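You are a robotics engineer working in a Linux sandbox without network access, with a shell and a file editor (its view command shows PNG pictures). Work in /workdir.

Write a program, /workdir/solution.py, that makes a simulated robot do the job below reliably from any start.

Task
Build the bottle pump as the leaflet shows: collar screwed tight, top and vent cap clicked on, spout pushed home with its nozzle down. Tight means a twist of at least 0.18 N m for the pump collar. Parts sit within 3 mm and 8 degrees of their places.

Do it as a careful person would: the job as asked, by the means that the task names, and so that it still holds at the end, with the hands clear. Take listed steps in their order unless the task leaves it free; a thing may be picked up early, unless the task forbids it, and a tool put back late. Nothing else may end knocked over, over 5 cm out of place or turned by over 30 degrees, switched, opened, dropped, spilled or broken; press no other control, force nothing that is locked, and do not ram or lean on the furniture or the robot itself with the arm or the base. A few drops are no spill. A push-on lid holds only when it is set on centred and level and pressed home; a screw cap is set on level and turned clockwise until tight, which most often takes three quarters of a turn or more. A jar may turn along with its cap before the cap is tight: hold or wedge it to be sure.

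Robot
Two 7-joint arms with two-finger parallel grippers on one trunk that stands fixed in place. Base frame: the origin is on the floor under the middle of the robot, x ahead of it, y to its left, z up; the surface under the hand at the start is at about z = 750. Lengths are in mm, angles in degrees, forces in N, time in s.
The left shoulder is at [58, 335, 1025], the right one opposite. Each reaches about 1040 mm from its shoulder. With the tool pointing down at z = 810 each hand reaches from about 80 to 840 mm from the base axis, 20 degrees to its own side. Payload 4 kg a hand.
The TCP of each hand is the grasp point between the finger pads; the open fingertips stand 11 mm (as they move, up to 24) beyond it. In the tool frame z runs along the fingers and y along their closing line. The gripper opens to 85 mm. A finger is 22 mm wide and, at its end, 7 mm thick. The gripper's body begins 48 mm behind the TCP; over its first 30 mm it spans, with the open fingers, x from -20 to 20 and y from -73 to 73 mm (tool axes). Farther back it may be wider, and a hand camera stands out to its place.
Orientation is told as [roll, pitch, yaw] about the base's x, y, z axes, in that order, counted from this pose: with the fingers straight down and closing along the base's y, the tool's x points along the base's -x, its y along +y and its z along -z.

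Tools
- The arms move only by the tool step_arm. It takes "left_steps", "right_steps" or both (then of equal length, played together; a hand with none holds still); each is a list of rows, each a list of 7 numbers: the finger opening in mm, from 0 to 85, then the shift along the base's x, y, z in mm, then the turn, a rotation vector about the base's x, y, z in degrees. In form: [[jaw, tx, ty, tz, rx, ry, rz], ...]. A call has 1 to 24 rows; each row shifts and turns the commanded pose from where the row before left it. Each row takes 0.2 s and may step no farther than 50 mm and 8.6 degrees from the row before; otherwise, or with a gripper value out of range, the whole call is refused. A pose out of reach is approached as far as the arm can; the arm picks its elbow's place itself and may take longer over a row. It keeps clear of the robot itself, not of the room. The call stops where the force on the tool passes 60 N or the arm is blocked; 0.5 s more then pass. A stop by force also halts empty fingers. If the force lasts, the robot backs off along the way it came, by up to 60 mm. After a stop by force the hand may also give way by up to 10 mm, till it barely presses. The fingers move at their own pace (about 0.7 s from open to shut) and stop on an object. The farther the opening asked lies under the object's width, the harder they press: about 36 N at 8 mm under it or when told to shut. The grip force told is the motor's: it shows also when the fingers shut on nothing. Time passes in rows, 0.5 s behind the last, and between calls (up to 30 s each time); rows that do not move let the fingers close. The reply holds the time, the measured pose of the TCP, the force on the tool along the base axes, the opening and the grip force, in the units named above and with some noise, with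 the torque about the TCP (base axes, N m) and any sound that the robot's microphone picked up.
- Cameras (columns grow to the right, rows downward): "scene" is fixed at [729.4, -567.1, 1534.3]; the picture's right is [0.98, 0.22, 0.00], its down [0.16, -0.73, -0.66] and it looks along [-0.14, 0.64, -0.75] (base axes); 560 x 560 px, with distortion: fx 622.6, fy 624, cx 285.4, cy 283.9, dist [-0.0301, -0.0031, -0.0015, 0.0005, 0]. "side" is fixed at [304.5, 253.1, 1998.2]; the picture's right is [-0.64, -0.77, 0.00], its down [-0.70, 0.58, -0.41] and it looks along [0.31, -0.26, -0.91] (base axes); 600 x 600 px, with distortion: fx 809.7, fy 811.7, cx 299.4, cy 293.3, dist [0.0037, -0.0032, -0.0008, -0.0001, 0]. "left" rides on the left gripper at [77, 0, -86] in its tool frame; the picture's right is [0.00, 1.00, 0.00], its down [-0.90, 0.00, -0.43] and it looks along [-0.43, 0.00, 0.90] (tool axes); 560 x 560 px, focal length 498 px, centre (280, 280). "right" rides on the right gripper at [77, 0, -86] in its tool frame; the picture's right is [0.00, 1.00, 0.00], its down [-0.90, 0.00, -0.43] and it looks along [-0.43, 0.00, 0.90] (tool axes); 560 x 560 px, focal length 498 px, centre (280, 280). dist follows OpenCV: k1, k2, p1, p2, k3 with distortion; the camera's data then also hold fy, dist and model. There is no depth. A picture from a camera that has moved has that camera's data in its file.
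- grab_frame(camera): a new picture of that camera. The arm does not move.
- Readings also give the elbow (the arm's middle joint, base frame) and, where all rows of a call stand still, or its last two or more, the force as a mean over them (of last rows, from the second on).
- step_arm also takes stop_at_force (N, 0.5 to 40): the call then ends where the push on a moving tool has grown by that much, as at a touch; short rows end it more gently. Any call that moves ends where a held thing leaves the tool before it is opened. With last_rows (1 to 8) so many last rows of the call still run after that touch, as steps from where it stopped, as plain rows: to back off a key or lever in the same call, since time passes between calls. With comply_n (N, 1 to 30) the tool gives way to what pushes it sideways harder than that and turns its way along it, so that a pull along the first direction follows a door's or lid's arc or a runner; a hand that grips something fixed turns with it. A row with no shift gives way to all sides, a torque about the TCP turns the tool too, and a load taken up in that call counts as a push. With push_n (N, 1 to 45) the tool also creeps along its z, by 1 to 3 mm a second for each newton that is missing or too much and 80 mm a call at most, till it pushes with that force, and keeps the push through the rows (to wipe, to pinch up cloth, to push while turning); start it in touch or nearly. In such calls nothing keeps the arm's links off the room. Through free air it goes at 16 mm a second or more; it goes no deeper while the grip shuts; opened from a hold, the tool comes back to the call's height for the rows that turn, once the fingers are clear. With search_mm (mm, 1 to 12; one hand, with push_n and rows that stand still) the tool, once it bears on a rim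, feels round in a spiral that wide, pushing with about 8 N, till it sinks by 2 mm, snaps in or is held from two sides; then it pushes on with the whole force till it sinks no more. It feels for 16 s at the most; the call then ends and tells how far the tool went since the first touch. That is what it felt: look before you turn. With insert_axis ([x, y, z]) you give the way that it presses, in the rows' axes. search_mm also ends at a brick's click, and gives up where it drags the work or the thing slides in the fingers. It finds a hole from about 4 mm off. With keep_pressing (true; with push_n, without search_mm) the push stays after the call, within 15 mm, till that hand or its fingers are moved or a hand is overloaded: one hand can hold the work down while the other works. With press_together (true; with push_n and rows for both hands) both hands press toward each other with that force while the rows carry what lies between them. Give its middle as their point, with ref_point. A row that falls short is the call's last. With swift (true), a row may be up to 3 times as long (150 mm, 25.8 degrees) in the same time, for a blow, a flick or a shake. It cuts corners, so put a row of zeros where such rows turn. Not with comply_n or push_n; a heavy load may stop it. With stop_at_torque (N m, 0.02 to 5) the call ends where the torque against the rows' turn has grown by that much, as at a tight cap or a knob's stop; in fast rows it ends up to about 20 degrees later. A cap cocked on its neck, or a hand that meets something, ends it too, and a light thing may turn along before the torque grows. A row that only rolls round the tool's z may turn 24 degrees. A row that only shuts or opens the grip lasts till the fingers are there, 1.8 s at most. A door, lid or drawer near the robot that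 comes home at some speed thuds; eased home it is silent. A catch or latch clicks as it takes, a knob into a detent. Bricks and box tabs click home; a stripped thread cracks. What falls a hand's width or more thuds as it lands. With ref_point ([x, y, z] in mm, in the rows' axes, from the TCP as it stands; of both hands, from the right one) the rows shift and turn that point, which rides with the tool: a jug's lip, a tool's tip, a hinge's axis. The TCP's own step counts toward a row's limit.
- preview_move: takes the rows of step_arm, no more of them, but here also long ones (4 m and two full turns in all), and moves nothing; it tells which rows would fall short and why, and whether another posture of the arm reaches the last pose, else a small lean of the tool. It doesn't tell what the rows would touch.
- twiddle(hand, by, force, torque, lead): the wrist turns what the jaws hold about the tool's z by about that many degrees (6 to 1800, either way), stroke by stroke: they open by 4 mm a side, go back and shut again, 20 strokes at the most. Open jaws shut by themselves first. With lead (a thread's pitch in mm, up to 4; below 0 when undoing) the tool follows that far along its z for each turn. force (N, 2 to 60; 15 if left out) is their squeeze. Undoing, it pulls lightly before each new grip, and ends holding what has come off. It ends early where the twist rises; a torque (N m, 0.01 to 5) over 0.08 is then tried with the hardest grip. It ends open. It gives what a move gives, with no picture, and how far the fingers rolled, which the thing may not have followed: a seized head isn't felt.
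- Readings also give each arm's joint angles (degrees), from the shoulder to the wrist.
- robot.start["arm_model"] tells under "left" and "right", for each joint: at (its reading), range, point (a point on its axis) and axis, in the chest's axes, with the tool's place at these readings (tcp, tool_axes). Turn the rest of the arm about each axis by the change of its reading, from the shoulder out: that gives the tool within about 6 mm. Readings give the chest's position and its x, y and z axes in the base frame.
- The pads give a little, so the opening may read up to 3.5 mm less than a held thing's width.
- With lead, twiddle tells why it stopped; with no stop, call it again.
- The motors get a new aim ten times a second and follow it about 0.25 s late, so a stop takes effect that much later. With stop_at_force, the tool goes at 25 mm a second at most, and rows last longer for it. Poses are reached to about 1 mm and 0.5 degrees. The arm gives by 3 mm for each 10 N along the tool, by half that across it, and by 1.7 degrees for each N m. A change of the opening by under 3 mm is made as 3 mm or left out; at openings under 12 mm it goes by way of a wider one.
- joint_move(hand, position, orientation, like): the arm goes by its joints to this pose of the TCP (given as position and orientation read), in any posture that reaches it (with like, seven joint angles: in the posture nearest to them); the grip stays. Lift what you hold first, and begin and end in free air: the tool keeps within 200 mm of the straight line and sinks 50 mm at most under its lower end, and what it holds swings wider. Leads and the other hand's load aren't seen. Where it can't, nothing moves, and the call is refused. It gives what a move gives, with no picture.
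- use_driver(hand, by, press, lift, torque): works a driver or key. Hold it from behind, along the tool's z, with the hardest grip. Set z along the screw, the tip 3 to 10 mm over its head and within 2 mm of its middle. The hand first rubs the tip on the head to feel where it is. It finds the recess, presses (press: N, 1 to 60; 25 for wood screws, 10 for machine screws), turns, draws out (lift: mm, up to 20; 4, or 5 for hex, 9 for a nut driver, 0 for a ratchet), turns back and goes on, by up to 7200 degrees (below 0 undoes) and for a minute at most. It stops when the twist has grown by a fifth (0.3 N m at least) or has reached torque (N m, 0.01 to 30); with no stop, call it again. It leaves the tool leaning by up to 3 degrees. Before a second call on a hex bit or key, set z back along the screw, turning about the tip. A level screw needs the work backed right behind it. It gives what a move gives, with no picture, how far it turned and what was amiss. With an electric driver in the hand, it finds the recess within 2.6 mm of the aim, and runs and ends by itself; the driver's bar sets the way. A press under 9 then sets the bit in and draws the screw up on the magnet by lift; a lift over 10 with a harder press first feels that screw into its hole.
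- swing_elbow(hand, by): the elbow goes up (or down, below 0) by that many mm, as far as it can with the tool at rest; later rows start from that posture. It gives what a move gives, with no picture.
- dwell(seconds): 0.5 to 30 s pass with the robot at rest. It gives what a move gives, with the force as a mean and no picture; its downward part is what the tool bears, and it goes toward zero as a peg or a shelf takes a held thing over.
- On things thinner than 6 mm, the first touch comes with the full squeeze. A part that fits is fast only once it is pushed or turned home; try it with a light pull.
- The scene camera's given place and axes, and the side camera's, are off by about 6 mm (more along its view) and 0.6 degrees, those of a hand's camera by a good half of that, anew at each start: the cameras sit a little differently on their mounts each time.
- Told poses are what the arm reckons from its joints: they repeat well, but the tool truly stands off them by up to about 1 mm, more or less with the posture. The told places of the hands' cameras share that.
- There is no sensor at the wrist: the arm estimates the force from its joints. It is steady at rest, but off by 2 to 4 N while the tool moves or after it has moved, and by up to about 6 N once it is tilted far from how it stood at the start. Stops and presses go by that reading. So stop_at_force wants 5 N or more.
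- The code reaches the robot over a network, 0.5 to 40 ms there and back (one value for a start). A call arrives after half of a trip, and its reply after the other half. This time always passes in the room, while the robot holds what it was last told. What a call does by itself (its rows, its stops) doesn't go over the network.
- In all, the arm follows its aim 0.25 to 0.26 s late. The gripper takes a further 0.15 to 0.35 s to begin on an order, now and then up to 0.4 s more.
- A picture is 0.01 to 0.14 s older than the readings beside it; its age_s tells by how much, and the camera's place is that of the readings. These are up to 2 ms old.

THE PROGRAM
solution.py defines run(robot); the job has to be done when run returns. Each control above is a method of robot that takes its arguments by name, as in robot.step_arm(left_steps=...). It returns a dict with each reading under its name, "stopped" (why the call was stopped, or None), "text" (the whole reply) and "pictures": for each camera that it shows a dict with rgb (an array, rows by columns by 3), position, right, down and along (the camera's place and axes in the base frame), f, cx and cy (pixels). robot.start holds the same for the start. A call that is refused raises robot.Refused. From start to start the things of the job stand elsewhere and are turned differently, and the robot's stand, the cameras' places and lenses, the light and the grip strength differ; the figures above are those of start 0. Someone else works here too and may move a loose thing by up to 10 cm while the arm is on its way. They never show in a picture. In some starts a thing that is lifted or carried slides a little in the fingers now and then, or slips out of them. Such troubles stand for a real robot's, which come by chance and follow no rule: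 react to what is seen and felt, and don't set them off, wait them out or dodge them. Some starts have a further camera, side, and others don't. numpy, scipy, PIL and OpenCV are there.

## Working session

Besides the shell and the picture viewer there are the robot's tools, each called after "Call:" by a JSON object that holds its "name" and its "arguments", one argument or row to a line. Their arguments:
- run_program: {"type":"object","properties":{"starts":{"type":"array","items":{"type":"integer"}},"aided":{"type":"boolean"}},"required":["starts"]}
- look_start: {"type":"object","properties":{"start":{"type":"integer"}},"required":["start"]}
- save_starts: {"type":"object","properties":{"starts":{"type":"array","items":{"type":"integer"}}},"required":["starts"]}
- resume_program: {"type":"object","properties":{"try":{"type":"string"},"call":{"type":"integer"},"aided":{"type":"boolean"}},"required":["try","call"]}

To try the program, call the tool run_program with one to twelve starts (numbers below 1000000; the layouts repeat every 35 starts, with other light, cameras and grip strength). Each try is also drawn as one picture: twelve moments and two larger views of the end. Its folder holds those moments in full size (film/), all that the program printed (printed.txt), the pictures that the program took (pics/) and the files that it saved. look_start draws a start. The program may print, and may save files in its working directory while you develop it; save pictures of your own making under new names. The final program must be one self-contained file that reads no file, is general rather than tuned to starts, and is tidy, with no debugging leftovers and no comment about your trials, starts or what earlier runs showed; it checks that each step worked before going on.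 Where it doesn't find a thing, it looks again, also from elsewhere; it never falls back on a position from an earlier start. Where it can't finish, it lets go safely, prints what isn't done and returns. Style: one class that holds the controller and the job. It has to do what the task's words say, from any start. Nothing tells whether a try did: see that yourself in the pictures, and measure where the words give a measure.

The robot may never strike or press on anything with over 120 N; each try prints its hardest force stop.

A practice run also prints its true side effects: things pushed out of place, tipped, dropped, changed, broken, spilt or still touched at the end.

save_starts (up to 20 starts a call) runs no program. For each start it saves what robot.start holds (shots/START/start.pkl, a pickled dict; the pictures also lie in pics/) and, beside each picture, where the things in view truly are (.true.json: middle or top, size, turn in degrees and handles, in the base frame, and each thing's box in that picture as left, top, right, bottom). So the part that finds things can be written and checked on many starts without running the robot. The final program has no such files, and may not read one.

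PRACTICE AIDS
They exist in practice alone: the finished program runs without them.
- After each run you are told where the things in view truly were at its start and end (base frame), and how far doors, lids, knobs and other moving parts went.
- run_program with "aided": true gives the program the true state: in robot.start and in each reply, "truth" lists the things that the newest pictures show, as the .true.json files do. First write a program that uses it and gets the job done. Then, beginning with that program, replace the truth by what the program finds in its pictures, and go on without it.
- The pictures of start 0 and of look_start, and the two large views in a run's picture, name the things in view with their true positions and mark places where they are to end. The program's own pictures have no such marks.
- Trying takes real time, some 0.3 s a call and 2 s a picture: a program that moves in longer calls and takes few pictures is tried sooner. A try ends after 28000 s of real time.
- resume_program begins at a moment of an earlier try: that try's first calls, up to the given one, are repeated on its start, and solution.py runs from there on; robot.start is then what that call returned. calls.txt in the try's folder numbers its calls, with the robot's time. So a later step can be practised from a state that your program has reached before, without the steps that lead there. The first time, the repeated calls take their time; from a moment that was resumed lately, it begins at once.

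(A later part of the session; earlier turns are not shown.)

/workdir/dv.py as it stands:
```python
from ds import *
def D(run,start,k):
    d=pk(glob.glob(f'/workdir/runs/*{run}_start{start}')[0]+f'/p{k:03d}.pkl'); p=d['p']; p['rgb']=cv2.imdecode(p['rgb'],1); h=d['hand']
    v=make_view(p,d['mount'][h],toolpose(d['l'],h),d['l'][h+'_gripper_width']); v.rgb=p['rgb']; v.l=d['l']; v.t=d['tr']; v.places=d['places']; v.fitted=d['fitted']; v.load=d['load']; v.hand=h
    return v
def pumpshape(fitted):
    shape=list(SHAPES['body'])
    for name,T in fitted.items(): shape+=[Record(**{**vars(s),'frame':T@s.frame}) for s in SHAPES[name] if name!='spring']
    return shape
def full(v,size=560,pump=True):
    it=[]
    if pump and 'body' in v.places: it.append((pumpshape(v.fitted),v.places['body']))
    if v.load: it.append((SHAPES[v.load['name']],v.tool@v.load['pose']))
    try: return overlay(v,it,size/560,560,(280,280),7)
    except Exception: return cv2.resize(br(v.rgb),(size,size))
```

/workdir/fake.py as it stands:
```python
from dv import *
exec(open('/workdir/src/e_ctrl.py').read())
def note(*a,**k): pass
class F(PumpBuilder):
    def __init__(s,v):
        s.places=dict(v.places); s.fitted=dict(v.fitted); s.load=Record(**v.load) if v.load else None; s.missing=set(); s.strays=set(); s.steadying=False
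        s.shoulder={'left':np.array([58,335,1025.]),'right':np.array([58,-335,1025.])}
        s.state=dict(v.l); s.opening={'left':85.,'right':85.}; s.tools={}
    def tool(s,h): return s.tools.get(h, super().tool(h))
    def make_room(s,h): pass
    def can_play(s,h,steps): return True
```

Call:
{"name": "run_program", "arguments": {
  "starts": [111,112,113,114,115,116,117,118,119,120,121,122],
  "aided": true
}}

```text
start 111: the program ran to its end; ended at 804 s after 586 calls; force stops 0; side effects: none; picture: runs/050_start111/film.png
truly, at the start (base frame, mm): pump body middle [544.0, -17.0, 801.0], turned -166.0 degrees; pump valve middle [662.0, 275.0, 771.0], turned 56.0 degrees; pump spring middle [676.0, 213.0, 775.0], turned -157.0 degrees; spring cap middle [607.0, 210.0, 763.0], turned -72.0 degrees; pump bellows middle [598.0, -103.0, 784.0], turned -88.0 degrees; pump spout middle [659.0, 89.0, 769.0], turned -50.0 degrees; vent cap middle [521.0, 55.0, 764.0], turned 69.0 degrees; pump collar middle [658.0, -182.0, 764.0], turned 21.0 degrees; pump top middle [552.0, -181.0, 767.0], turned -46.0 degrees; pump kit tray middle [579.0, 29.0, 773.0], turned -90.0 degrees
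truly, at the end (base frame, mm): pump body middle [374.0, 0.0, 796.0], turned 86.0 degrees; pump valve middle [374.0, 2.0, 844.0], turned 13.0 degrees; pump spring middle [375.0, 1.0, 848.0], turned 168.0 degrees; spring cap middle [375.0, 1.0, 870.0], turned -123.0 degrees; pump bellows middle [375.0, 1.0, 863.0], turned -91.0 degrees; pump spout middle [380.0, 81.0, 794.0], turned 86.0 degrees; vent cap middle [371.0, -42.0, 817.0], turned -174.0 degrees; pump collar middle [374.0, 2.0, 840.0], turned 47.0 degrees; pump top middle [375.0, 1.0, 896.0], turned -8.0 degrees
The pump is built.
calls 586 pics 64 real 1095 cpu 134

start 112: the program ran to its end; ended at 894 s after 648 calls; force stops 0; side effects: none; picture: runs/050_start112/film.png
truly, at the start (base frame, mm): pump body middle [551.0, 71.0, 801.0], turned -95.0 degrees; pump valve middle [567.0, 145.0, 771.0], turned 47.0 degrees; pump spring middle [595.0, 224.0, 775.0], turned -136.0 degrees; spring cap middle [685.0, 62.0, 764.0], turned -132.0 degrees; pump bellows middle [656.0, 1.0, 784.0], turned 80.0 degrees; pump spout middle [636.0, 189.0, 764.0], turned -27.0 degrees; vent cap middle [506.0, 363.0, 759.0], turned 43.0 degrees; pump collar middle [606.0, -78.0, 764.0], turned -38.0 degrees; pump top middle [513.0, -28.0, 767.0], turned 109.0 degrees; pump kit tray middle [581.0, 67.0, 773.0], turned -95.0 degrees; pump leaflet middle [866.0, 177.0, 883.0], turned -91.0 degrees
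truly, at the end (base frame, mm): pump body middle [350.0, -2.0, 796.0], turned 83.0 degrees; pump valve middle [350.0, 0.0, 844.0], turned -96.0 degrees; pump spring middle [350.0, 0.0, 848.0], turned -123.0 degrees; spring cap middle [350.0, 0.0, 870.0], turned -99.0 degrees; pump bellows middle [350.0, 0.0, 863.0], turned 61.0 degrees; pump spout middle [360.0, 79.0, 794.0], turned 83.0 degrees; vent cap middle [344.0, -44.0, 817.0], turned 78.0 degrees; pump collar middle [350.0, 0.0, 840.0], turned -67.0 degrees; pump top middle [350.0, 0.0, 896.0], turned 102.0 degrees
[206 p32 262s] TROUBLE the valve has left the fingers
The pump is built.
calls 648 pics 75 real 1215 cpu 177

start 113: the program ran to its end; ended at 790 s after 568 calls; force stops 0; side effects: none; picture: runs/050_start113/film.png
truly, at the start (base frame, mm): pump body middle [622.0, 118.0, 801.0], turned -71.0 degrees; pump valve middle [659.0, 298.0, 771.0], turned 169.0 degrees; pump spring middle [709.0, 383.0, 775.0], turned -150.0 degrees; spring cap middle [792.0, 194.0, 764.0], turned 137.0 degrees; pump bellows middle [726.0, 178.0, 784.0], turned 110.0 degrees; pump spout middle [809.0, 287.0, 761.0], turned -64.0 degrees; vent cap middle [660.0, 248.0, 764.0], turned 177.0 degrees; pump collar middle [770.0, -47.0, 764.0], turned 127.0 degrees; pump top middle [650.0, -40.0, 767.0], turned -94.0 degrees; pump kit tray middle [688.0, 160.0, 773.0], turned -90.0 degrees
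truly, at the end (base frame, mm): pump body middle [429.0, -4.0, 796.0], turned 80.0 degrees; pump valve middle [429.0, -3.0, 844.0], turned 122.0 degrees; pump spring middle [430.0, -3.0, 848.0], turned 161.0 degrees; spring cap middle [430.0, -3.0, 870.0], turned 78.0 degrees; pump bellows middle [430.0, -3.0, 863.0], turned 82.0 degrees; pump spout middle [444.0, 76.0, 794.0], turned 80.0 degrees; vent cap middle [422.0, -46.0, 817.0], turned -91.0 degrees; pump collar middle [430.0, -3.0, 840.0], turned 114.0 degrees; pump top middle [430.0, -3.0, 896.0], turned -104.0 degrees
The pump is built.
calls 568 pics 62 real 1074 cpu 128

start 114: the program ran to its end; ended at 781 s after 560 calls; force stops 0; side effects: none; picture: runs/050_start114/film.png
truly, at the start (base frame, mm): pump body middle [617.0, 4.0, 801.0], turned -19.0 degrees; pump valve middle [635.0, 196.0, 771.0], turned -62.0 degrees; pump spring middle [679.0, -95.0, 775.0], turned 17.0 degrees; spring cap middle [836.0, 158.0, 758.0], turned -40.0 degrees; pump bellows middle [736.0, 36.0, 784.0], turned 56.0 degrees; pump spout middle [754.0, 162.0, 781.0], turned -89.0 degrees; vent cap middle [615.0, 93.0, 764.0], turned -126.0 degrees; pump collar middle [710.0, -196.0, 764.0], turned 28.0 degrees; pump top middle [603.0, -138.0, 767.0], turned 52.0 degrees; pump kit tray middle [685.0, 2.0, 773.0], turned -89.0 degrees
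truly, at the end (base frame, mm): pump body middle [435.0, -4.0, 796.0], turned 85.0 degrees; pump valve middle [436.0, -2.0, 844.0], turned -82.0 degrees; pump spring middle [436.0, -2.0, 848.0], turned 39.0 degrees; spring cap middle [436.0, -1.0, 870.0], turned -66.0 degrees; pump bellows middle [436.0, -2.0, 863.0], turned 47.0 degrees; pump spout middle [442.0, 77.0, 794.0], turned 85.0 degrees; vent cap middle [432.0, -46.0, 817.0], turned -14.0 degrees; pump collar middle [435.0, -2.0, 840.0], turned 43.0 degrees; pump top middle [436.0, -2.0, 896.0], turned 7.0 degrees
The pump is built.
calls 560 pics 61 real 1025 cpu 119

start 115: the program ran to its end; ended at 873 s after 623 calls; force stops 0; side effects: none; picture: runs/050_start115/film.png
truly, at the start (base frame, mm): pump body middle [609.0, 107.0, 801.0], turned -111.0 degrees; pump valve middle [504.0, 183.0, 766.0], turned -15.0 degrees; pump spring middle [790.0, 200.0, 770.0], turned 44.0 degrees; spring cap middle [720.0, 241.0, 763.0], turned 37.0 degrees; pump bellows middle [706.0, -75.0, 784.0], turned -111.0 degrees; pump spout middle [704.0, 137.0, 764.0], turned -87.0 degrees; vent cap middle [503.0, -12.0, 759.0], turned 50.0 degrees; pump collar middle [620.0, -55.0, 764.0], turned 19.0 degrees; pump top middle [727.0, -166.0, 767.0], turned 137.0 degrees; pump kit tray middle [638.0, 60.0, 773.0], turned -90.0 degrees
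truly, at the end (base frame, mm): pump body middle [431.0, -2.0, 796.0], turned 83.0 degrees; pump valve middle [432.0, 0.0, 844.0], turned -42.0 degrees; pump spring middle [431.0, 0.0, 848.0], turned 19.0 degrees; spring cap middle [431.0, 0.0, 870.0], turned 49.0 degrees; pump bellows middle [432.0, 0.0, 863.0], turned -92.0 degrees; pump spout middle [441.0, 79.0, 794.0], turned 83.0 degrees; vent cap middle [426.0, -44.0, 817.0], turned 175.0 degrees; pump collar middle [431.0, 0.0, 840.0], turned -9.0 degrees; pump top middle [432.0, 0.0, 896.0], turned 124.0 degrees
[528 p62 745s] TROUBLE the spout has left the fingers
The pump is built.
calls 623 pics 73 real 1177 cpu 157

start 116: the program ran to its end; ended at 759 s after 548 calls; force stops 0; side effects: none; picture: runs/050_start116/film.png
truly, at the start (base frame, mm): pump body middle [559.0, -41.0, 801.0], turned 104.0 degrees; pump valve middle [605.0, 207.0, 771.0], turned 87.0 degrees; pump spring middle [631.0, 54.0, 775.0], turned -90.0 degrees; spring cap middle [789.0, 5.0, 758.0], turned 161.0 degrees; pump bellows middle [712.0, 19.0, 784.0], turned -180.0 degrees; pump spout middle [708.0, 120.0, 781.0], turned -90.0 degrees; vent cap middle [538.0, -131.0, 764.0], turned 164.0 degrees; pump collar middle [703.0, -192.0, 764.0], turned 67.0 degrees; pump top middle [575.0, -205.0, 767.0], turned -13.0 degrees; pump kit tray middle [638.0, -40.0, 773.0], turned -90.0 degrees
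truly, at the end (base frame, mm): pump body middle [434.0, -1.0, 796.0], turned 84.0 degrees; pump valve middle [434.0, 1.0, 844.0], turned 68.0 degrees; pump spring middle [434.0, 0.0, 848.0], turned -103.0 degrees; spring cap middle [435.0, 0.0, 870.0], turned 114.0 degrees; pump bellows middle [435.0, 0.0, 863.0], turned 165.0 degrees; pump spout middle [442.0, 80.0, 794.0], turned 84.0 degrees; vent cap middle [430.0, -43.0, 817.0], turned -106.0 degrees; pump collar middle [434.0, 0.0, 840.0], turned 77.0 degrees; pump top middle [435.0, 0.0, 896.0], turned 12.0 degrees
The pump is built.
calls 548 pics 60 real 978 cpu 117

start 117: the program ran to its end; ended at 880 s after 604 calls; force stops 0; side effects: none; picture: runs/050_start117/film.png
truly, at the start (base frame, mm): pump body middle [579.0, 130.0, 801.0], turned 82.0 degrees; pump valve middle [554.0, 230.0, 771.0], turned -13.0 degrees; pump spring middle [695.0, 145.0, 775.0], turned 74.0 degrees; spring cap middle [692.0, 228.0, 763.0], turned -154.0 degrees; pump bellows middle [662.0, 37.0, 784.0], turned -161.0 degrees; pump spout middle [787.0, 133.0, 759.0], turned -110.0 degrees; vent cap middle [535.0, 30.0, 764.0], turned 165.0 degrees; pump collar middle [677.0, -49.0, 764.0], turned -95.0 degrees; pump top middle [582.0, 20.0, 767.0], turned -97.0 degrees; pump kit tray middle [637.0, 161.0, 773.0], turned -95.0 degrees
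truly, at the end (base frame, mm): pump body middle [412.0, 0.0, 796.0], turned 83.0 degrees; pump valve middle [412.0, 2.0, 844.0], turned -50.0 degrees; pump spring middle [412.0, 2.0, 848.0], turned 28.0 degrees; spring cap middle [412.0, 3.0, 870.0], turned -171.0 degrees; pump bellows middle [412.0, 2.0, 863.0], turned -177.0 degrees; pump spout middle [422.0, 81.0, 794.0], turned 83.0 degrees; vent cap middle [407.0, -42.0, 817.0], turned -82.0 degrees; pump collar middle [412.0, 2.0, 840.0], turned -95.0 degrees; pump top middle [412.0, 2.0, 896.0], turned -115.0 degrees; pump kit tray middle [637.0, 161.0, 773.0], turned -95.0 degrees
The pump is built.
calls 604 pics 65 real 1387 cpu 316

start 118: the program ran to its end; ended at 933 s after 632 calls; force stops 0; side effects: none; picture: runs/050_start118/film.png
truly, at the start (base frame, mm): pump body middle [584.0, -33.0, 801.0], turned -173.0 degrees; pump valve middle [543.0, 142.0, 771.0], turned -2.0 degrees; pump spring middle [782.0, -13.0, 770.0], turned 79.0 degrees; spring cap middle [633.0, 165.0, 763.0], turned -90.0 degrees; pump bellows middle [694.0, -39.0, 784.0], turned 101.0 degrees; pump spout middle [694.0, 103.0, 764.0], turned 175.0 degrees; vent cap middle [504.0, 186.0, 759.0], turned -118.0 degrees; pump collar middle [653.0, -245.0, 764.0], turned 134.0 degrees; pump top middle [573.0, -141.0, 767.0], turned -44.0 degrees; pump kit tray middle [638.0, -40.0, 773.0], turned -90.0 degrees
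truly, at the end (base frame, mm): pump body middle [429.0, -1.0, 796.0], turned 83.0 degrees; pump valve middle [429.0, 1.0, 844.0], turned -30.0 degrees; pump spring middle [429.0, 0.0, 848.0], turned 70.0 degrees; spring cap middle [429.0, 1.0, 870.0], turned -127.0 degrees; pump bellows middle [429.0, 0.0, 863.0], turned 115.0 degrees; pump spout middle [439.0, 80.0, 794.0], turned 83.0 degrees; vent cap middle [424.0, -43.0, 817.0], turned -30.0 degrees; pump collar middle [429.0, 1.0, 840.0], turned 147.0 degrees; pump top middle [429.0, 0.0, 896.0], turned -39.0 degrees
[512 p58 744s] TROUBLE the fingers missed the spout
The pump is built.
calls 632 pics 71 real 1320 cpu 215

start 119: the program ran to its end; ended at 962 s after 663 calls; force stops 0; side effects: none; picture: runs/050_start119/film.png
truly, at the start (base frame, mm): pump body middle [562.0, 203.0, 801.0], turned 29.0 degrees; pump valve middle [601.0, 315.0, 771.0], turned 1.0 degrees; pump spring middle [651.0, 299.0, 775.0], turned 149.0 degrees; spring cap middle [760.0, 244.0, 761.0], turned -44.0 degrees; pump bellows middle [672.0, 52.0, 784.0], turned 77.0 degrees; pump spout middle [774.0, 123.0, 759.0], turned -106.0 degrees; vent cap middle [578.0, 369.0, 764.0], turned 134.0 degrees; pump collar middle [682.0, -32.0, 764.0], turned -91.0 degrees; pump top middle [553.0, 89.0, 767.0], turned -88.0 degrees; pump kit tray middle [626.0, 174.0, 773.0], turned -91.0 degrees
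truly, at the end (base frame, mm): pump body middle [409.0, -2.0, 796.0], turned 81.0 degrees; pump valve middle [409.0, -1.0, 844.0], turned -46.0 degrees; pump spring middle [409.0, -2.0, 848.0], turned 100.0 degrees; spring cap middle [409.0, -1.0, 870.0], turned -137.0 degrees; pump bellows middle [408.0, -1.0, 863.0], turned 59.0 degrees; pump spout middle [421.0, 78.0, 794.0], turned 82.0 degrees; vent cap middle [402.0, -44.0, 817.0], turned -131.0 degrees; pump collar middle [409.0, -1.0, 840.0], turned -93.0 degrees; pump top middle [408.0, -1.0, 896.0], turned -107.0 degrees; pump kit tray middle [626.0, 174.0, 773.0], turned -91.0 degrees
[44 p7 73s] TROUBLE the body has left the fingers
[568 p65 837s] TROUBLE the spout has left the fingers
The pump is built.
calls 663 pics 76 real 1580 cpu 473

start 120: the program ran to its end; ended at 927 s after 636 calls; force stops 0; side effects: none; picture: runs/050_start120/film.png
truly, at the start (base frame, mm): pump body middle [567.0, 152.0, 801.0], turned -93.0 degrees; pump valve middle [624.0, 419.0, 771.0], turned 156.0 degrees; pump spring middle [655.0, 303.0, 775.0], turned -157.0 degrees; spring cap middle [640.0, 365.0, 763.0], turned 175.0 degrees; pump bellows middle [657.0, 77.0, 784.0], turned 124.0 degrees; pump spout middle [809.0, 302.0, 759.0], turned -113.0 degrees; vent cap middle [566.0, 341.0, 764.0], turned 83.0 degrees; pump collar middle [706.0, 188.0, 764.0], turned -26.0 degrees; pump top middle [595.0, -34.0, 767.0], turned -60.0 degrees; pump kit tray middle [640.0, 190.0, 773.0], turned -90.0 degrees
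truly, at the end (base frame, mm): pump body middle [432.0, -2.0, 796.0], turned 84.0 degrees; pump valve middle [432.0, 0.0, 844.0], turned 101.0 degrees; pump spring middle [432.0, -1.0, 848.0], turned 158.0 degrees; spring cap middle [431.0, -1.0, 870.0], turned 140.0 degrees; pump bellows middle [432.0, 0.0, 863.0], turned 108.0 degrees; pump spout middle [440.0, 79.0, 794.0], turned 84.0 degrees; vent cap middle [427.0, -44.0, 817.0], turned 164.0 degrees; pump collar middle [432.0, 0.0, 840.0], turned -64.0 degrees; pump top middle [432.0, 0.0, 896.0], turned -75.0 degrees; pump kit tray middle [640.0, 190.0, 773.0], turned -90.0 degrees
The pump is built.
calls 636 pics 68 real 1317 cpu 196

start 121: the program ran to its end; ended at 791 s after 573 calls; force stops 0; side effects: none; picture: runs/050_start121/film.png
truly, at the start (base frame, mm): pump body middle [607.0, -98.0, 801.0], turned -101.0 degrees; pump valve middle [599.0, 53.0, 771.0], turned 46.0 degrees; pump spring middle [788.0, -68.0, 770.0], turned 123.0 degrees; spring cap middle [667.0, 5.0, 763.0], turned -176.0 degrees; pump bellows middle [708.0, -123.0, 784.0], turned -173.0 degrees; pump spout middle [690.0, 91.0, 781.0], turned -87.0 degrees; vent cap middle [528.0, -90.0, 764.0], turned 104.0 degrees; pump collar middle [689.0, -207.0, 764.0], turned -148.0 degrees; pump top middle [584.0, -208.0, 767.0], turned -178.0 degrees; pump kit tray middle [627.0, -72.0, 773.0], turned -87.0 degrees
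truly, at the end (base frame, mm): pump body middle [409.0, 0.0, 796.0], turned 83.0 degrees; pump valve middle [409.0, 1.0, 844.0], turned 29.0 degrees; pump spring middle [410.0, 1.0, 848.0], turned 147.0 degrees; spring cap middle [409.0, 1.0, 870.0], turned -157.0 degrees; pump bellows middle [409.0, 1.0, 863.0], turned -150.0 degrees; pump spout middle [419.0, 81.0, 794.0], turned 83.0 degrees; vent cap middle [404.0, -42.0, 817.0], turned -171.0 degrees; pump collar middle [409.0, 1.0, 840.0], turned -135.0 degrees; pump top middle [409.0, 1.0, 896.0], turned -145.0 degrees
The pump is built.
calls 573 pics 60 real 964 cpu 121

start 122: the program ran to its end; ended at 759 s after 550 calls; force stops 0; side effects: none; picture: runs/050_start122/film.png
truly, at the start (base frame, mm): pump body middle [571.0, 75.0, 801.0], turned 105.0 degrees; pump valve middle [574.0, 276.0, 771.0], turned -134.0 degrees; pump spring middle [619.0, 313.0, 775.0], turned 6.0 degrees; spring cap middle [709.0, 29.0, 763.0], turned -116.0 degrees; pump bellows middle [783.0, 346.0, 781.0], turned -12.0 degrees; pump spout middle [708.0, 320.0, 781.0], turned -90.0 degrees; vent cap middle [534.0, 197.0, 764.0], turned 96.0 degrees; pump collar middle [722.0, 126.0, 764.0], turned -13.0 degrees; pump top middle [605.0, -53.0, 767.0], turned 50.0 degrees; pump kit tray middle [638.0, 160.0, 773.0], turned -90.0 degrees
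truly, at the end (base frame, mm): pump body middle [428.0, -1.0, 796.0], turned 83.0 degrees; pump valve middle [428.0, 1.0, 844.0], turned -180.0 degrees; pump spring middle [428.0, 0.0, 848.0], turned -41.0 degrees; spring cap middle [428.0, 0.0, 870.0], turned -163.0 degrees; pump bellows middle [428.0, 0.0, 863.0], turned -60.0 degrees; pump spout middle [437.0, 80.0, 794.0], turned 83.0 degrees; vent cap middle [423.0, -43.0, 817.0], turned -179.0 degrees; pump collar middle [428.0, 1.0, 840.0], turned -53.0 degrees; pump top middle [428.0, 0.0, 896.0], turned 33.0 degrees; pump kit tray middle [638.0, 160.0, 773.0], turned -90.0 degrees
The pump is built.
calls 550 pics 60 real 1027 cpu 130
```

```bash
cd /workdir && for s in 118 119 120; do echo == $s; ./lg 050 $s 'push the spout' 'plug' | grep -v -e 'pump body' -e both -e flat -e bear -e steady| cut -c1-110 | head -24; done; cat > t.py <<'E'
from fake import *
ims=[]
for j in (('050',118,58),('050',119,65),('050',120,60)):
    v=D(*j); ims.append(cv2.resize(br(v.rgb),(450,450)))
cv2.imwrite('v/a.png',np.hstack(ims)[...,::-1])
E
./py t.py
```

```text
== 118
[494 p56 695s] STEP push the spout home, nozzle down
[495 p56 695s] choose left cost 11.9 gap 3.7 yaw 175 tilt 2
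[499 p57 715s] inspect spout 0.42 err [0.4 1.9 2.4] tilt 93/95
[503 p58 717s] inspect spout 0.38 err [-0. 1.2 0.9] tilt 92/95
[504 p58 717s] choose left cost 12.3 gap 5.6 yaw 175 tilt 3
[510 p58 741s] grip spout 1.30 2.90 short 4.4
[512 p58 744s] TROUBLE the fingers missed the spout
[520 p60 750s] search spout 0.49 err [-0.2 1.5 -0.9] tilt 90/95
[524 p61 757s] inspect spout 0.47 err [-0.5 0.9 0.3] tilt 89/95
[528 p62 762s] inspect spout 0.30 err [-0.1 1. 0.2] tilt 93/95
[529 p62 762s] choose left cost 13.7 gap 2.2 yaw 175 tilt 2
[537 p62 801s] grip spout 11.70 22.50 short 0.8
[539 p62 802s] choose left cost 3.0 gap 2.7 yaw -135 tilt 0
[543 p62 812s] laid spout -0.00 ([748.0, 773.0], -135.0)
[549 p63 818s] inspect spout 0.52 err [-0.8 1.3 0.1] tilt 90/95
[553 p64 823s] inspect spout 0.44 err [-0.8 1.4 -0.6] tilt 93/95
[554 p64 823s] choose left cost 5.0 gap 5.6 yaw 45 tilt 2
[558 p64 834s] grip spout 11.70 24.70 short -0.2
[560 p64 835s] choose left cost 1.8 gap 16.3 yaw -96 tilt 2
[565 p65 845s] load spout 0.61 [-0.4 -0.5 0.7] err [-0.5 0.1 0.1] tilt 95/97
[571 p66 856s] load spout 0.59 [-0.1 0.1 0. ] err [-0.4 0.1 0.1] tilt 95/97
[575 p67 863s] load spout 0.58 [0.1 -0.3 0.3] err [-1.2 0.5 -0.5] tilt 95/96
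[580 p67 869s] plug [-18.5 0.2 -0.6] [-1. 0.2 1.3]
== 119
[527 p61 728s] STEP push the spout home, nozzle down
[528 p61 728s] choose left cost 16.5 gap 1.1 yaw -106 tilt 8
[532 p62 763s] inspect spout 0.45 err [-1.2 -0.3 -0.8] tilt 93/95
[536 p63 766s] inspect spout 0.45 err [-1.3 1.6 1.3] tilt 93/95
[537 p63 766s] choose left cost 16.8 gap 0.9 yaw -106 tilt 8
[542 p63 801s] grip spout 12.10 26.60 short 0.5
[544 p63 802s] choose left cost 5.9 gap 0.3 yaw -135 tilt 8
[548 p63 812s] laid spout 0.20 ([749.0, 770.0], -135.0)
[551 p63 814s] choose left cost 4.2 gap 4.8 yaw 45 tilt 0
[555 p64 822s] inspect spout 0.54 err [-0.3 0.2 -0.1] tilt 96/95
[559 p65 825s] inspect spout 0.44 err [-0.1 0.4 -0.6] tilt 91/95
[560 p65 825s] choose left cost 5.0 gap 5.6 yaw 45 tilt 2
[564 p65 832s] grip spout 11.20 22.80 short -0.3
[566 p65 833s] choose left cost 1.4 gap 16.0 yaw -98 tilt 0
[568 p65 837s] stop stopped in row 19 (left hand): the held thing left the tool; the commanded pose is now the
[568 p65 837s] TROUBLE the spout has left the fingers
[576 p67 844s] search spout 0.55 err [-1.5 0.8 -1.3] tilt 91/95
[580 p68 850s] inspect spout 0.53 err [-1.3 0.6 -0.8] tilt 89/95
[584 p69 855s] inspect spout 0.43 err [-1.3 0.7 0.5] tilt 95/95
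[585 p69 855s] choose left cost 3.4 gap 5.6 yaw 170 tilt 2
[589 p69 864s] grip spout 10.80 24.60 short 0.2
[591 p69 865s] choose left cost 3.4 gap 16.0 yaw -98 tilt 0
[595 p70 871s] load spout 0.61 [0.6 -0.7 0.6] err [-0.9 -0.1 0.3] tilt 95/97
[601 p71 882s] load spout 0.60 [-0. 0.1 0.1] err [-0.8 -0.2 0.3] tilt 95/97
== 120
[542 p59 765s] STEP push the spout home, nozzle down
[543 p59 765s] choose left cost 16.4 gap 2.2 yaw -113 tilt 9
[547 p60 800s] inspect spout 0.45 err [0.8 -1.4 -0.2] tilt 90/95
[551 p61 803s] inspect spout 0.46 err [1.1 -0.4 1.3] tilt 93/95
[552 p61 803s] choose left cost 6.1 gap 4.4 yaw 67 tilt 8
[559 p61 818s] grip spout 11.20 11.50 short -0.3
[561 p61 819s] choose left cost 1.5 gap 15.8 yaw -96 tilt 1
[567 p62 834s] load spout 0.69 [-1.9 0.3 1.3] err [0.5 -1.2 -0.2] tilt 86/88
[573 p63 846s] load spout 0.66 [0. 0. -0.1] err [0.5 -1.2 -0.2] tilt 87/88
[577 p64 853s] load spout 0.68 [-0.1 0.1 0.3] err [0.3 -1.3 0.2] tilt 87/89
[582 p64 859s] plug [-17.6 -0.7 -0.5] [-0.3 0.9 0.3]
```

View /workdir/v/a.png

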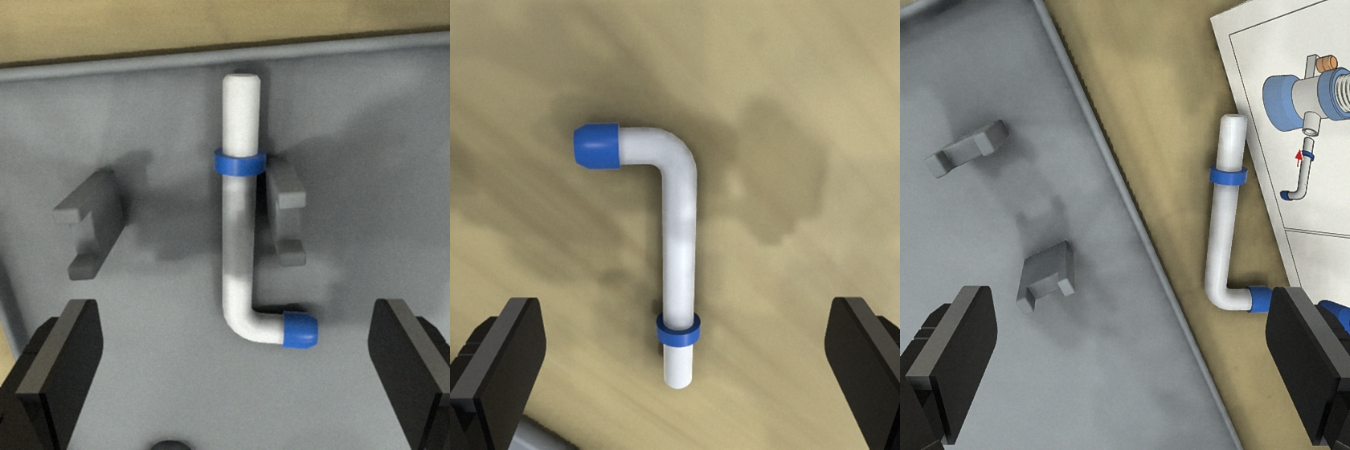

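```bash
cd /workdir && cp -r src src_bak9 && cat > final.py <<'E'
import glob,re,ast
parts=[''.join(l for l in open(f) if not re.match(r'\s*note\(',l)).strip('\n') for f in sorted(glob.glob('/workdir/src/*.py'))]
s='\n\n\n'.join(parts)+'\n'
open('/workdir/solution.py','w').write(s)
t=ast.parse(s)
loads={n.id for n in ast.walk(t) if isinstance(n,ast.Name) and isinstance(n.ctx,ast.Load)}
attrs={n.attr for n in ast.walk(t) if isinstance(n,ast.Attribute) and isinstance(n.ctx,ast.Load)}
for n in t.body:
    names=[]
    if isinstance(n,(ast.FunctionDef,ast.ClassDef)): names=[n.name]
    if isinstance(n,ast.Assign): names=[x.id for x in ast.walk(n) if isinstance(x,ast.Name) and isinstance(x.ctx,ast.Store) and x.id.isupper()]
    if isinstance(n,(ast.Import,ast.ImportFrom)): names=[a.asname or a.name for a in n.names]
    for x in names:
        if x not in loads and x!='run': print('unused',x)
    if isinstance(n,ast.ClassDef):
        for m in n.body:
            if isinstance(m,ast.FunctionDef) and m.name not in attrs and m.name!='__init__': print('unused method',m.name)
for f in ast.walk(t):
    if isinstance(f,ast.FunctionDef):
        st={n.id for n in ast.walk(f) if isinstance(n,ast.Name) and isinstance(n.ctx,ast.Store)}|{a.arg for a in f.args.args}
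        ld={n.id for n in ast.walk(f) if isinstance(n,ast.Name) and isinstance(n.ctx,ast.Load)}
        if st-ld-{'_','self'}: print('unused local',f.name,st-ld-{'_','self'})
print('unused attrs',{n.attr for n in ast.walk(t) if isinstance(n,ast.Attribute) and isinstance(n.ctx,ast.Store)}-attrs)
print(len(s.splitlines()),'lines; longest',sorted(map(len,s.splitlines()))[-12:], 'over 130:',sum(len(l)>130 for l in s.splitlines()))
E
python3 final.py; grep -n "note\|open(\|pickle\|truth" solution.py; cat src/b_shapes.py
```

```text
unused local build {'title'}
unused attrs set()
1755 lines; longest [134, 134, 135, 135, 136, 137, 137, 139, 140, 141, 142, 144] over 130: 21
# -------------------------------------------------------------------- shapes
# A shape is a list of solids (turned profiles and boxes), each with its own frame and colour.

CELL = 0.2


def turned(profile, colour, frame=pose(), ends=True):
    """Solid of revolution about z; the closed (r, z) profile runs counter-clockwise."""
    p = np.array(profile, float)
    low = np.array([0, p[:, 1].min() - 1])
    size = ((p.max(0) + 1 - low) / CELL).astype(int) + 2
    grid = np.zeros(size[::-1], np.uint8)
    cv2.fillPoly(grid, [np.round((p - low) / CELL * 16).astype(np.int32)], 1, shift=4)
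    grid = cv2.erode(grid, np.ones((3, 3), np.uint8)).astype(bool)
    return Record(profile=p, low=low, grid=grid, colour=colour, frame=frame, ends=ends, wire=None)


def rod(radius, z0, z1, colour, frame=pose(), ends=True):
    return turned([(0, z0), (radius, z0), (radius, z1), (0, z1)], colour, frame, ends)


def box(low, high, colour, frame=pose()):
    return Record(profile=None, low=np.minimum(low, high), high=np.maximum(low, high), colour=colour, frame=frame, wire=None)


def coil():
    """The spring: a tube to the fingers, seven turns of wire to the eye."""
    solid = turned([(12.5, 0), (14.2, 0), (14.2, 40), (12.5, 40)], "wire")
    t = np.linspace(0, 7, 421)
    solid.wire = np.c_[13.05 * np.cos(2 * np.pi * t), 13.05 * np.sin(2 * np.pi * t),
                       np.interp(t, [0, 1, 6, 7], [0.8, 2.4, 37.6, 39.2])]
    solid.grid[:] = False
    return solid


def contains(solid, points):
    q = apply(inverse(solid.frame), points)
    if solid.profile is None:
        return np.all((q > solid.low + CELL) & (q < solid.high - CELL), axis=-1)
    rows, cols = solid.grid.shape
    i = np.clip((q[..., 2] - solid.low[1]) / CELL + 0.5, 0, rows - 1).astype(int)
    j = np.minimum(np.hypot(q[..., 0], q[..., 1]) / CELL + 0.5, cols - 1).astype(int)
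    return solid.grid[i, j]


def solid_edges(solid, eye, gap):
    """Points and tangents on the outlines and sharp creases that a solid shows to the eye."""
    points, tangents = [np.zeros((0, 3))], [np.zeros((0, 3))]

    def line(a, b):
        n = int(np.linalg.norm(b - a) / gap)
        points.append(a + np.outer((np.arange(n) + 0.5) / max(n, 1), b - a))
        tangents.append(np.tile(unit(b - a), (n, 1)))

    eye = apply(inverse(solid.frame), eye)
    if solid.wire is not None:
        every = slice(None, None, int(gap) + 1)
        middle, run = solid.wire[every], unit(np.gradient(solid.wire, axis=0))[every]
        points += [middle + s * unit(np.cross(run, eye - middle)) for s in (-0.8, 0.8)]
        tangents += [run, run]
    elif solid.profile is None:
        for k in range(3):
            for first in (solid.low, solid.high):
                for second in (solid.low, solid.high):
                    a = np.roll([solid.low[k], first[(k + 1) % 3], second[(k + 2) % 3]], k).astype(float)
                    line(a, a + np.eye(3)[k] * (solid.high - solid.low)[k])
    else:
        p = solid.profile
        run = unit(np.roll(p, -1, 0) - p)
        normal = np.c_[run[:, 1], -run[:, 0]]
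        rho, phi = np.hypot(eye[0], eye[1]) + 1e-9, np.arctan2(eye[1], eye[0])
        for k, (r, z) in enumerate(p):
            if r == 0:
                continue
            if solid.ends:
                th = np.linspace(0, 2 * np.pi, int(2 * np.pi * r / gap) + 6, endpoint=False)
                before, after = (n[0] * (rho * np.cos(th - phi) - r) + n[1] * (eye[2] - z) > 0
                                 for n in (normal[k - 1], normal[k]))
                th = th[(before != after) | (before & after & (run[k - 1] @ run[k] < 0.72))]
                points.append(np.c_[r * np.cos(th), r * np.sin(th), np.full(len(th), z)])
                tangents.append(np.c_[-np.sin(th), np.cos(th), np.zeros(len(th))])
            if normal[k, 0] > 0.1:
                c = (r - normal[k, 1] * (eye[2] - z) / normal[k, 0]) / rho
                if abs(c) < 1:
                    for th in (phi + np.arccos(c), phi - np.arccos(c)):
                        line(*(np.array([a * np.cos(th), a * np.sin(th), b]) for a, b in (p[k], p[(k + 1) % len(p)])))
    return apply(solid.frame, np.vstack(points)), np.vstack(tangents) @ solid.frame[:3, :3].T


def solid_points(solid, gap):
    """Points all over the surface of a solid."""
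    if solid.profile is None:
        spans = [np.linspace(a, b, int((b - a) / gap) + 2) for a, b in zip(solid.low, solid.high)]
        return apply(solid.frame, np.stack(np.meshgrid(*spans), -1).reshape(-1, 3))
    rings = []
    for a, b in zip(solid.profile, np.roll(solid.profile, -1, 0)):
        for r, z in np.linspace(a, b, int(np.linalg.norm(b - a) / gap) + 1, endpoint=False):
            th = np.linspace(0, 2 * np.pi, int(2 * np.pi * r / gap) + 1, endpoint=False)
            rings.append(np.c_[r * np.cos(th), r * np.sin(th), np.full(len(th), z)])
    return apply(solid.frame, np.vstack(rings))


def painted_points(shape, gap=2.0):
    """Surface points of a shape, and their colours."""
    clouds = [solid_points(solid, gap) for solid in shape]
    return np.vstack(clouds), np.repeat([solid.colour for solid in shape], [len(c) for c in clouds])


@lru_cache(None)
def surface(name, gap=2.0):
    return painted_points(SHAPES[name], gap)


@lru_cache(None)
def finger_shape(opening):
    """The two pads first, then boxes round the fingers and knuckles behind them."""
    a, tip = opening / 2, fingertip(opening)
    return [box((-w, s * (a + y0), tip - z0), (w, s * (a + y1), tip - z1), "dark")
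            for w, y0, y1, z0, z1 in ((11, 0, 7.5, 37.5, 0), (8, 7, 15, 40, 5), (14, 2, 24, 48, 35), (20, 2, 45, 75, 42))
            for s in (-1, 1)]


def spout_shape():
    """The plug's end is the origin; the tube runs along x and the nozzle points along -z."""
    along_x = pose(R=turn(Y * 90))
    bend = [np.array([91 + 11.5 * np.sin(a), 0, 11.5 * (np.cos(a) - 1)]) for a in np.radians([0, 30, 60, 90])]
    return ([rod(5.9, 0, 91, "white", along_x), rod(9, 25, 31, "blue", along_x),
             turned([(0, -34), (5.5, -34), (7.5, -29), (7.5, -19.5), (0, -19.5)], "blue", pose((102.5, 0, 0))),
             rod(5.9, -20, -11.5, "white", pose((102.5, 0, 0)), False)]
            + [rod(5.9, -1, np.linalg.norm(b - a) + 1, "white", pose(a, swing(Z, b - a)), False)
               for a, b in zip(bend, bend[1:])])


OUTLET = pose((50.1, 0, 58))
TRAY_FLOOR = 4.8
PEG = np.array([-44.0, 0.0, 58.0])
SHAPES = {
    "body": [turned([(0, 40), (25, 40), (25, 92), (22.4, 92), (21.4, 91), (21.4, 78), (11, 78), (11, 88), (8.4, 88),
                     (7.4, 87), (7.4, 66), (0, 66)], "white"),
             turned([(0, 0), (35.9, 0), (33, 30), (25, 40), (0, 40)], "blue"),
             turned([(6.4, -27), (9.4, -27), (9.4, 0), (8.2, 0), (6.4, -1.8)], "white", OUTLET @ pose(R=turn(Y * 90))),
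             box((-52.4, -8.6, 46.6), (-22, 8.6, 57.6), "white"),
             rod(4, 0, 7, "white", pose(PEG))],
    "vent cap": [turned([(0, 9), (4.2, 9), (4.2, 0), (7.9, 0), (7.9, 16), (6.5, 18), (0, 18)], "orange")],
    "valve": [turned([(0, 0), (5.62, 0), (7, 1.4), (7, 11.4), (4.9, 11.4), (4.9, 20.2), (7, 20.2), (7, 31), (6.05, 32), (0, 32)], "green")],
    "spring": [coil()],
    "spring cap": [turned([(0, 0), (9.8, 0), (11.3, 1.5), (11.3, 6), (15, 6), (15, 14.2), (13.5, 16), (0, 16)], "dark")],
    "bellows": [turned([(0, 48), (17, 48), (17, 0), (21, 0), (21, 6), (24.5, 6), (24.5, 9), (20.5, 9), (21, 49),
                        (20, 50), (8, 50), (8, 56.8), (6.8, 58), (0, 58)], "white")],
    "collar": [turned([(25.5, 0), (29, 0), (29, 16.6), (27.6, 18), (22.3, 18), (22.3, 15), (25.5, 15)], "blue")],
    "top": [turned([(0, 8), (8.2, 8), (8.2, 1.2), (9.4, 0), (26, 0), (26, 16), (24.9, 19), (22.2, 22.5), (12, 23.5),
                    (0, 24)], "blue")],
    "spout": spout_shape(),
    "tray": [box((-260, -120, 0), (260, 120, TRAY_FLOOR), "grey")]
            + [box((-246, s * 117, 0), (246, s * 120, 9.7), "grey") for s in (-1, 1)]
            + [box((s * 257, -106, 0), (s * 260, 106, 9.7), "grey") for s in (-1, 1)]
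            + [box((x - 3.5, 59.5, 0), (x + 3.5, 83, 45.7), "grey") for x in (-207, -140)]
            + [turned([(7.3, 0), (11.5, 0), (11.5, 17), (7.3, 17)], "grey", pose((-205, -75, 0)))],
    "leaflet": [box((-210, 0, 0), (210, 1, 328), "white", pose(R=turn(X * -36)))],
}
```

```bash
cd /workdir && cat src/c_vision.py
```

```text
# -------------------------------------------------------------------- vision

def make_view(picture, mount, tool, opening):
    """A hand camera's picture with its pose (corrected by mount), edge maps and the fingers in front of it."""
    told = pose(picture["position"], np.array([picture["right"], picture["down"], picture["along"]]).T)
    image = cv2.GaussianBlur(picture["rgb"].astype(np.float32), (0, 0), 0.7)
    image *= 100 / max(np.median(image), 10)
    return Record(image=image, camera=told @ mount, f=picture["f"], centre=np.array([picture["cx"], picture["cy"]]) - 0.5,
                  tool=tool, blockers=[(finger_shape(round(opening, 1)), tool)], maps={})


def project(view, points):
    q = (points - view.camera[:3, 3]) @ view.camera[:3, :3]
    return view.centre + view.f * q[..., :2] / np.maximum(q[..., 2:], 1)


def in_frame(view, uv, margin=3):
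    return np.all((uv > margin) & (uv < np.array(view.image.shape[1::-1]) - 1 - margin), axis=-1)


def sample(image, uv):
    flat = uv.reshape(-1, 2).astype(np.float32)
    n = len(flat)
    flat = np.vstack([flat, np.zeros((-n % 1024 + 1024, 2), np.float32)]).reshape(-1, 1024, 2)
    out = cv2.remap(image, flat, None, cv2.INTER_LINEAR, borderMode=cv2.BORDER_REPLICATE)
    return out.reshape(-1, *image.shape[2:])[:n].reshape(*uv.shape[:-1], *image.shape[2:])


def hidden(points, eye, blockers):
    """Which points have one of the (shape, pose) blockers between them and the eye."""
    steps = np.r_[np.arange(0.6, 6, 0.6), np.arange(6, 100, 1.5)]
    rays = points[:, None] + unit(eye - points)[:, None] * steps[:, None]
    result = np.zeros(len(points), bool)
    for shape, T in blockers:
        local = apply(inverse(T), rays)
        for solid in shape:
            result |= contains(solid, local).any(1)
    return result


def visible_edges(view, shape, T, pixels=5.0, blockers=()):
    """Edge points of a shape at pose T that the view sees, in the shape's frame, and their picture normals."""
    eye = view.camera[:3, 3]
    gap = pixels * np.linalg.norm(eye - T[:3, 3]) / view.f
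    found = [solid_edges(solid, apply(inverse(T), eye), gap) for solid in shape]
    points, tangents = (np.vstack(part) for part in zip(*found))
    world = apply(T, points)
    uv = project(view, world)
    along = project(view, apply(T, points + 0.1 * tangents)) - uv
    keep = in_frame(view, uv)
    keep[keep] = ~hidden(world[keep], eye, [(shape, T)] + view.blockers + list(blockers))
    return points[keep], unit(along[keep])[:, ::-1] * [1, -1]


def edge_map(view, blur):
    """Colour structure tensor of the picture, relative to the local brightness."""
    if blur not in view.maps:
        level = np.log(cv2.GaussianBlur(view.image, (0, 0), 0.8) + 12)
        gx, gy = (cv2.Sobel(level, cv2.CV_32F, *d, scale=1 / 8) for d in ((1, 0), (0, 1)))
        tensor = np.dstack([(gx * gx).sum(2), (gx * gy).sum(2), (gy * gy).sum(2)])
        size = np.sqrt(tensor[..., 0] + tensor[..., 2])
        floor = max(3 * np.median(size), 0.02)
        tensor /= (size ** 2 + floor ** 2)[..., None]
        view.maps[blur] = cv2.GaussianBlur(np.dstack([tensor[..., 0] - tensor[..., 2], 2 * tensor[..., 1]]), (0, 0), blur)
    return view.maps[blur]


def edge_agreement(view, uv, normals, blur):
    """From -1 to 1: how clearly the picture has edges at these places, lying across these normals."""
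    m = sample(edge_map(view, blur), uv)
    return (m[..., 0] * (normals[:, 0] ** 2 - normals[:, 1] ** 2) + m[..., 1] * 2 * normals[:, 0] * normals[:, 1]) * in_frame(view, uv)


def moved(T, p, axes, centre):
    """T shifted by p[:3] along the axes and turned by p[3:] about them, round the centre."""
    R = turn(axes @ p[3:])
    return pose(centre - R @ centre + axes @ p[:3], R) @ T


def hunt(views, shape, T, leeway, axes, centre, blockers):
    """A random search, from blurred to sharp, for the pose near T at which the edges agree best."""
    random, scale = np.random.default_rng(0), views[-1].f / np.linalg.norm(centre - views[-1].camera[:3, 3])
    mean, scatter, found = np.zeros(6), np.diag(leeway), T
    for blur in (1.8, 1.4, 1.1, 0.8, 0.6, 0.5):
        tries = mean + random.normal(size=(400, 6)) @ scatter
        turns = Rotation.from_rotvec(tries[:, 3:] @ axes.T, degrees=True).as_matrix().transpose(0, 2, 1)
        score, count = 0, 1e-9
        for view in views:
            points, normals = visible_edges(view, shape, found, 8, blockers)
            points = (apply(T, points) - centre) @ turns + (centre + tries[:, :3] @ axes.T)[:, None]
            score += edge_agreement(view, project(view, points), normals, max(round(blur * scale), 1.2)).sum(1)
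            count += len(normals)
        best = tries[np.argsort(0.002 * ((tries / (leeway + 1e-6)) ** 2).sum(1) - score / count)[:30]]
        mean = best.mean(0)
        scatter, found = np.linalg.qr((best - mean) / 4.5)[1], moved(T, mean, axes, centre)
    return found


def nearest_edges(view, uv, normals, reach):
    """For each place: the offset along its normal to the likeliest edge, and how strong that is (0 to 1)."""
    offsets = np.arange(-reach - 1, reach + 1.01, 0.5)
    lines = uv[:, None] + normals[:, None] * offsets[:, None]
    side = normals[:, None, ::-1] * [1, -1]
    profile = sum(sample(view.image, lines + k * side) for k in (-1.5, 0, 1.5)) / 3
    slope = np.linalg.norm(profile[:, 2:] - profile[:, :-2], axis=2) / (profile.mean((1, 2))[:, None] + 15)
    a, b, c = slope[:, :-2], slope[:, 1:-1], slope[:, 2:]
    strength = b ** 2 / (b ** 2 + 0.05 ** 2) * (b >= a) * (b > c)
    k = np.argmax(strength * np.sqrt(b) * np.exp(-0.5 * (offsets[2:-2] / (0.7 * reach)) ** 2), axis=1)
    a, b, c, strength = (v[np.arange(len(uv)), k] for v in (a, b, c, strength))
    return offsets[2:-2][k] + 0.25 * np.clip((a - c) / np.minimum(a - 2 * b + c, -1e-9), -1, 1), strength


def adjust(groups, spread, reaches=(5, 4, 3, 2, 2)):
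    """Robust least squares of model edges against picture edges.

    Each group is (view, shape, place, blockers); place(p) gives the shape's pose for parameters p, which
    have the prior spreads given. Returns p and the share of the model's edges that the pictures bear out.
    """
    spread = np.maximum(np.asarray(spread, float), 1e-6)
    p, support = np.zeros(len(spread)), 0.0
    for reach in reaches:
        rows, gaps, strengths = [], [], []
        for view, shape, place, blockers in groups:
            points, normals = visible_edges(view, shape, place(p), blockers=blockers)
            uv = project(view, apply(place(p), points))
            gap, strength = nearest_edges(view, uv, normals, reach)
            rows.append(np.stack([((project(view, apply(place(p + 0.01 * e), points)) - uv) * normals).sum(1) / 0.01
                                  for e in np.eye(len(p))], 1))
            gaps.append(gap)
            strengths.append(strength)
        J, gap, strength = np.vstack(rows), np.concatenate(gaps), np.concatenate(strengths)
        if len(gap) < 12:
            return p, 0.0
        step = np.zeros(len(p))
        for scale in (reach, reach / 2, reach / 3, reach / 3):
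            weight = 0.5 * strength / (1 + ((gap - J @ step) / scale) ** 2) ** 2
            step = np.linalg.solve(J.T * weight @ J + np.diag(spread ** -2), J.T * weight @ gap - p / spread ** 2)
        p = p + step
        support = np.mean(strength * np.exp(-0.5 * (gap - J @ step) ** 2))
    return p, support


def fit(views, shape, T, leeway, axes=np.eye(3), pivot=(0, 0, 0), blockers=()):
    """The pose near T that suits the pictures best, and their support for it.

    leeway: the likely shifts along the axes (mm) and turns about them (degrees); pivot: in the shape's frame.
    """
    leeway = np.array(leeway, float)
    T = hunt(views, shape, T, leeway, axes, apply(T, pivot), blockers)
    place = partial(moved, T, axes=axes, centre=apply(T, pivot))
    p, support = adjust([(view, shape, place, blockers) for view in views], np.minimum(leeway, 5))
    return place(p), support


def fit_mount(views, shape, T):
    """The correction of the camera's mount, the shape's pose and the support, from views of it standing near T."""
    told, mark = [view.camera for view in views], Z * 70
    seen = [project(view, apply(fit([view], shape, T, [7, 7, 4, 0, 0, 3])[0], mark)) for view in views]

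    def misfit(p):
        gaps = [project(view, apply(T, mark) + np.r_[p[3:], 0] - view.camera[:3, :3] @ p[:3]) - uv for view, uv in zip(views, seen)]
        return np.r_[np.concatenate(gaps) / 2, p / 5]

    p = least_squares(misfit, np.zeros(5), loss="soft_l1").x
    mount, T = pose(p[:3]), shifted(T, np.r_[p[3:], 0])
    for reach in (7, 5, 4, 3, 2, 2):
        def place(p, view, k):
            shown = pose(T[:3, 3] + p[6:9] + p[10 + 3 * k:13 + 3 * k], turn(Z * p[9]) @ T[:3, :3])
            return view.camera @ inverse(pose(p[:3], turn(p[3:6]))) @ inverse(view.camera) @ shown

        for view, camera in zip(views, told):
            view.camera = camera @ mount
        groups = [(view, shape, partial(place, view=view, k=k), ()) for k, view in enumerate(views)]
        p, support = adjust(groups, [3] * 3 + [0.15] * 3 + [3, 3, 0, 3] + [0.15] * 3 * len(views), (reach,))
        mount = mount @ pose(p[:3], turn(p[3:6]))
        T = pose(T[:3, 3] + p[6:9], turn(Z * p[9]) @ T[:3, :3])
    return mount, T, support
```

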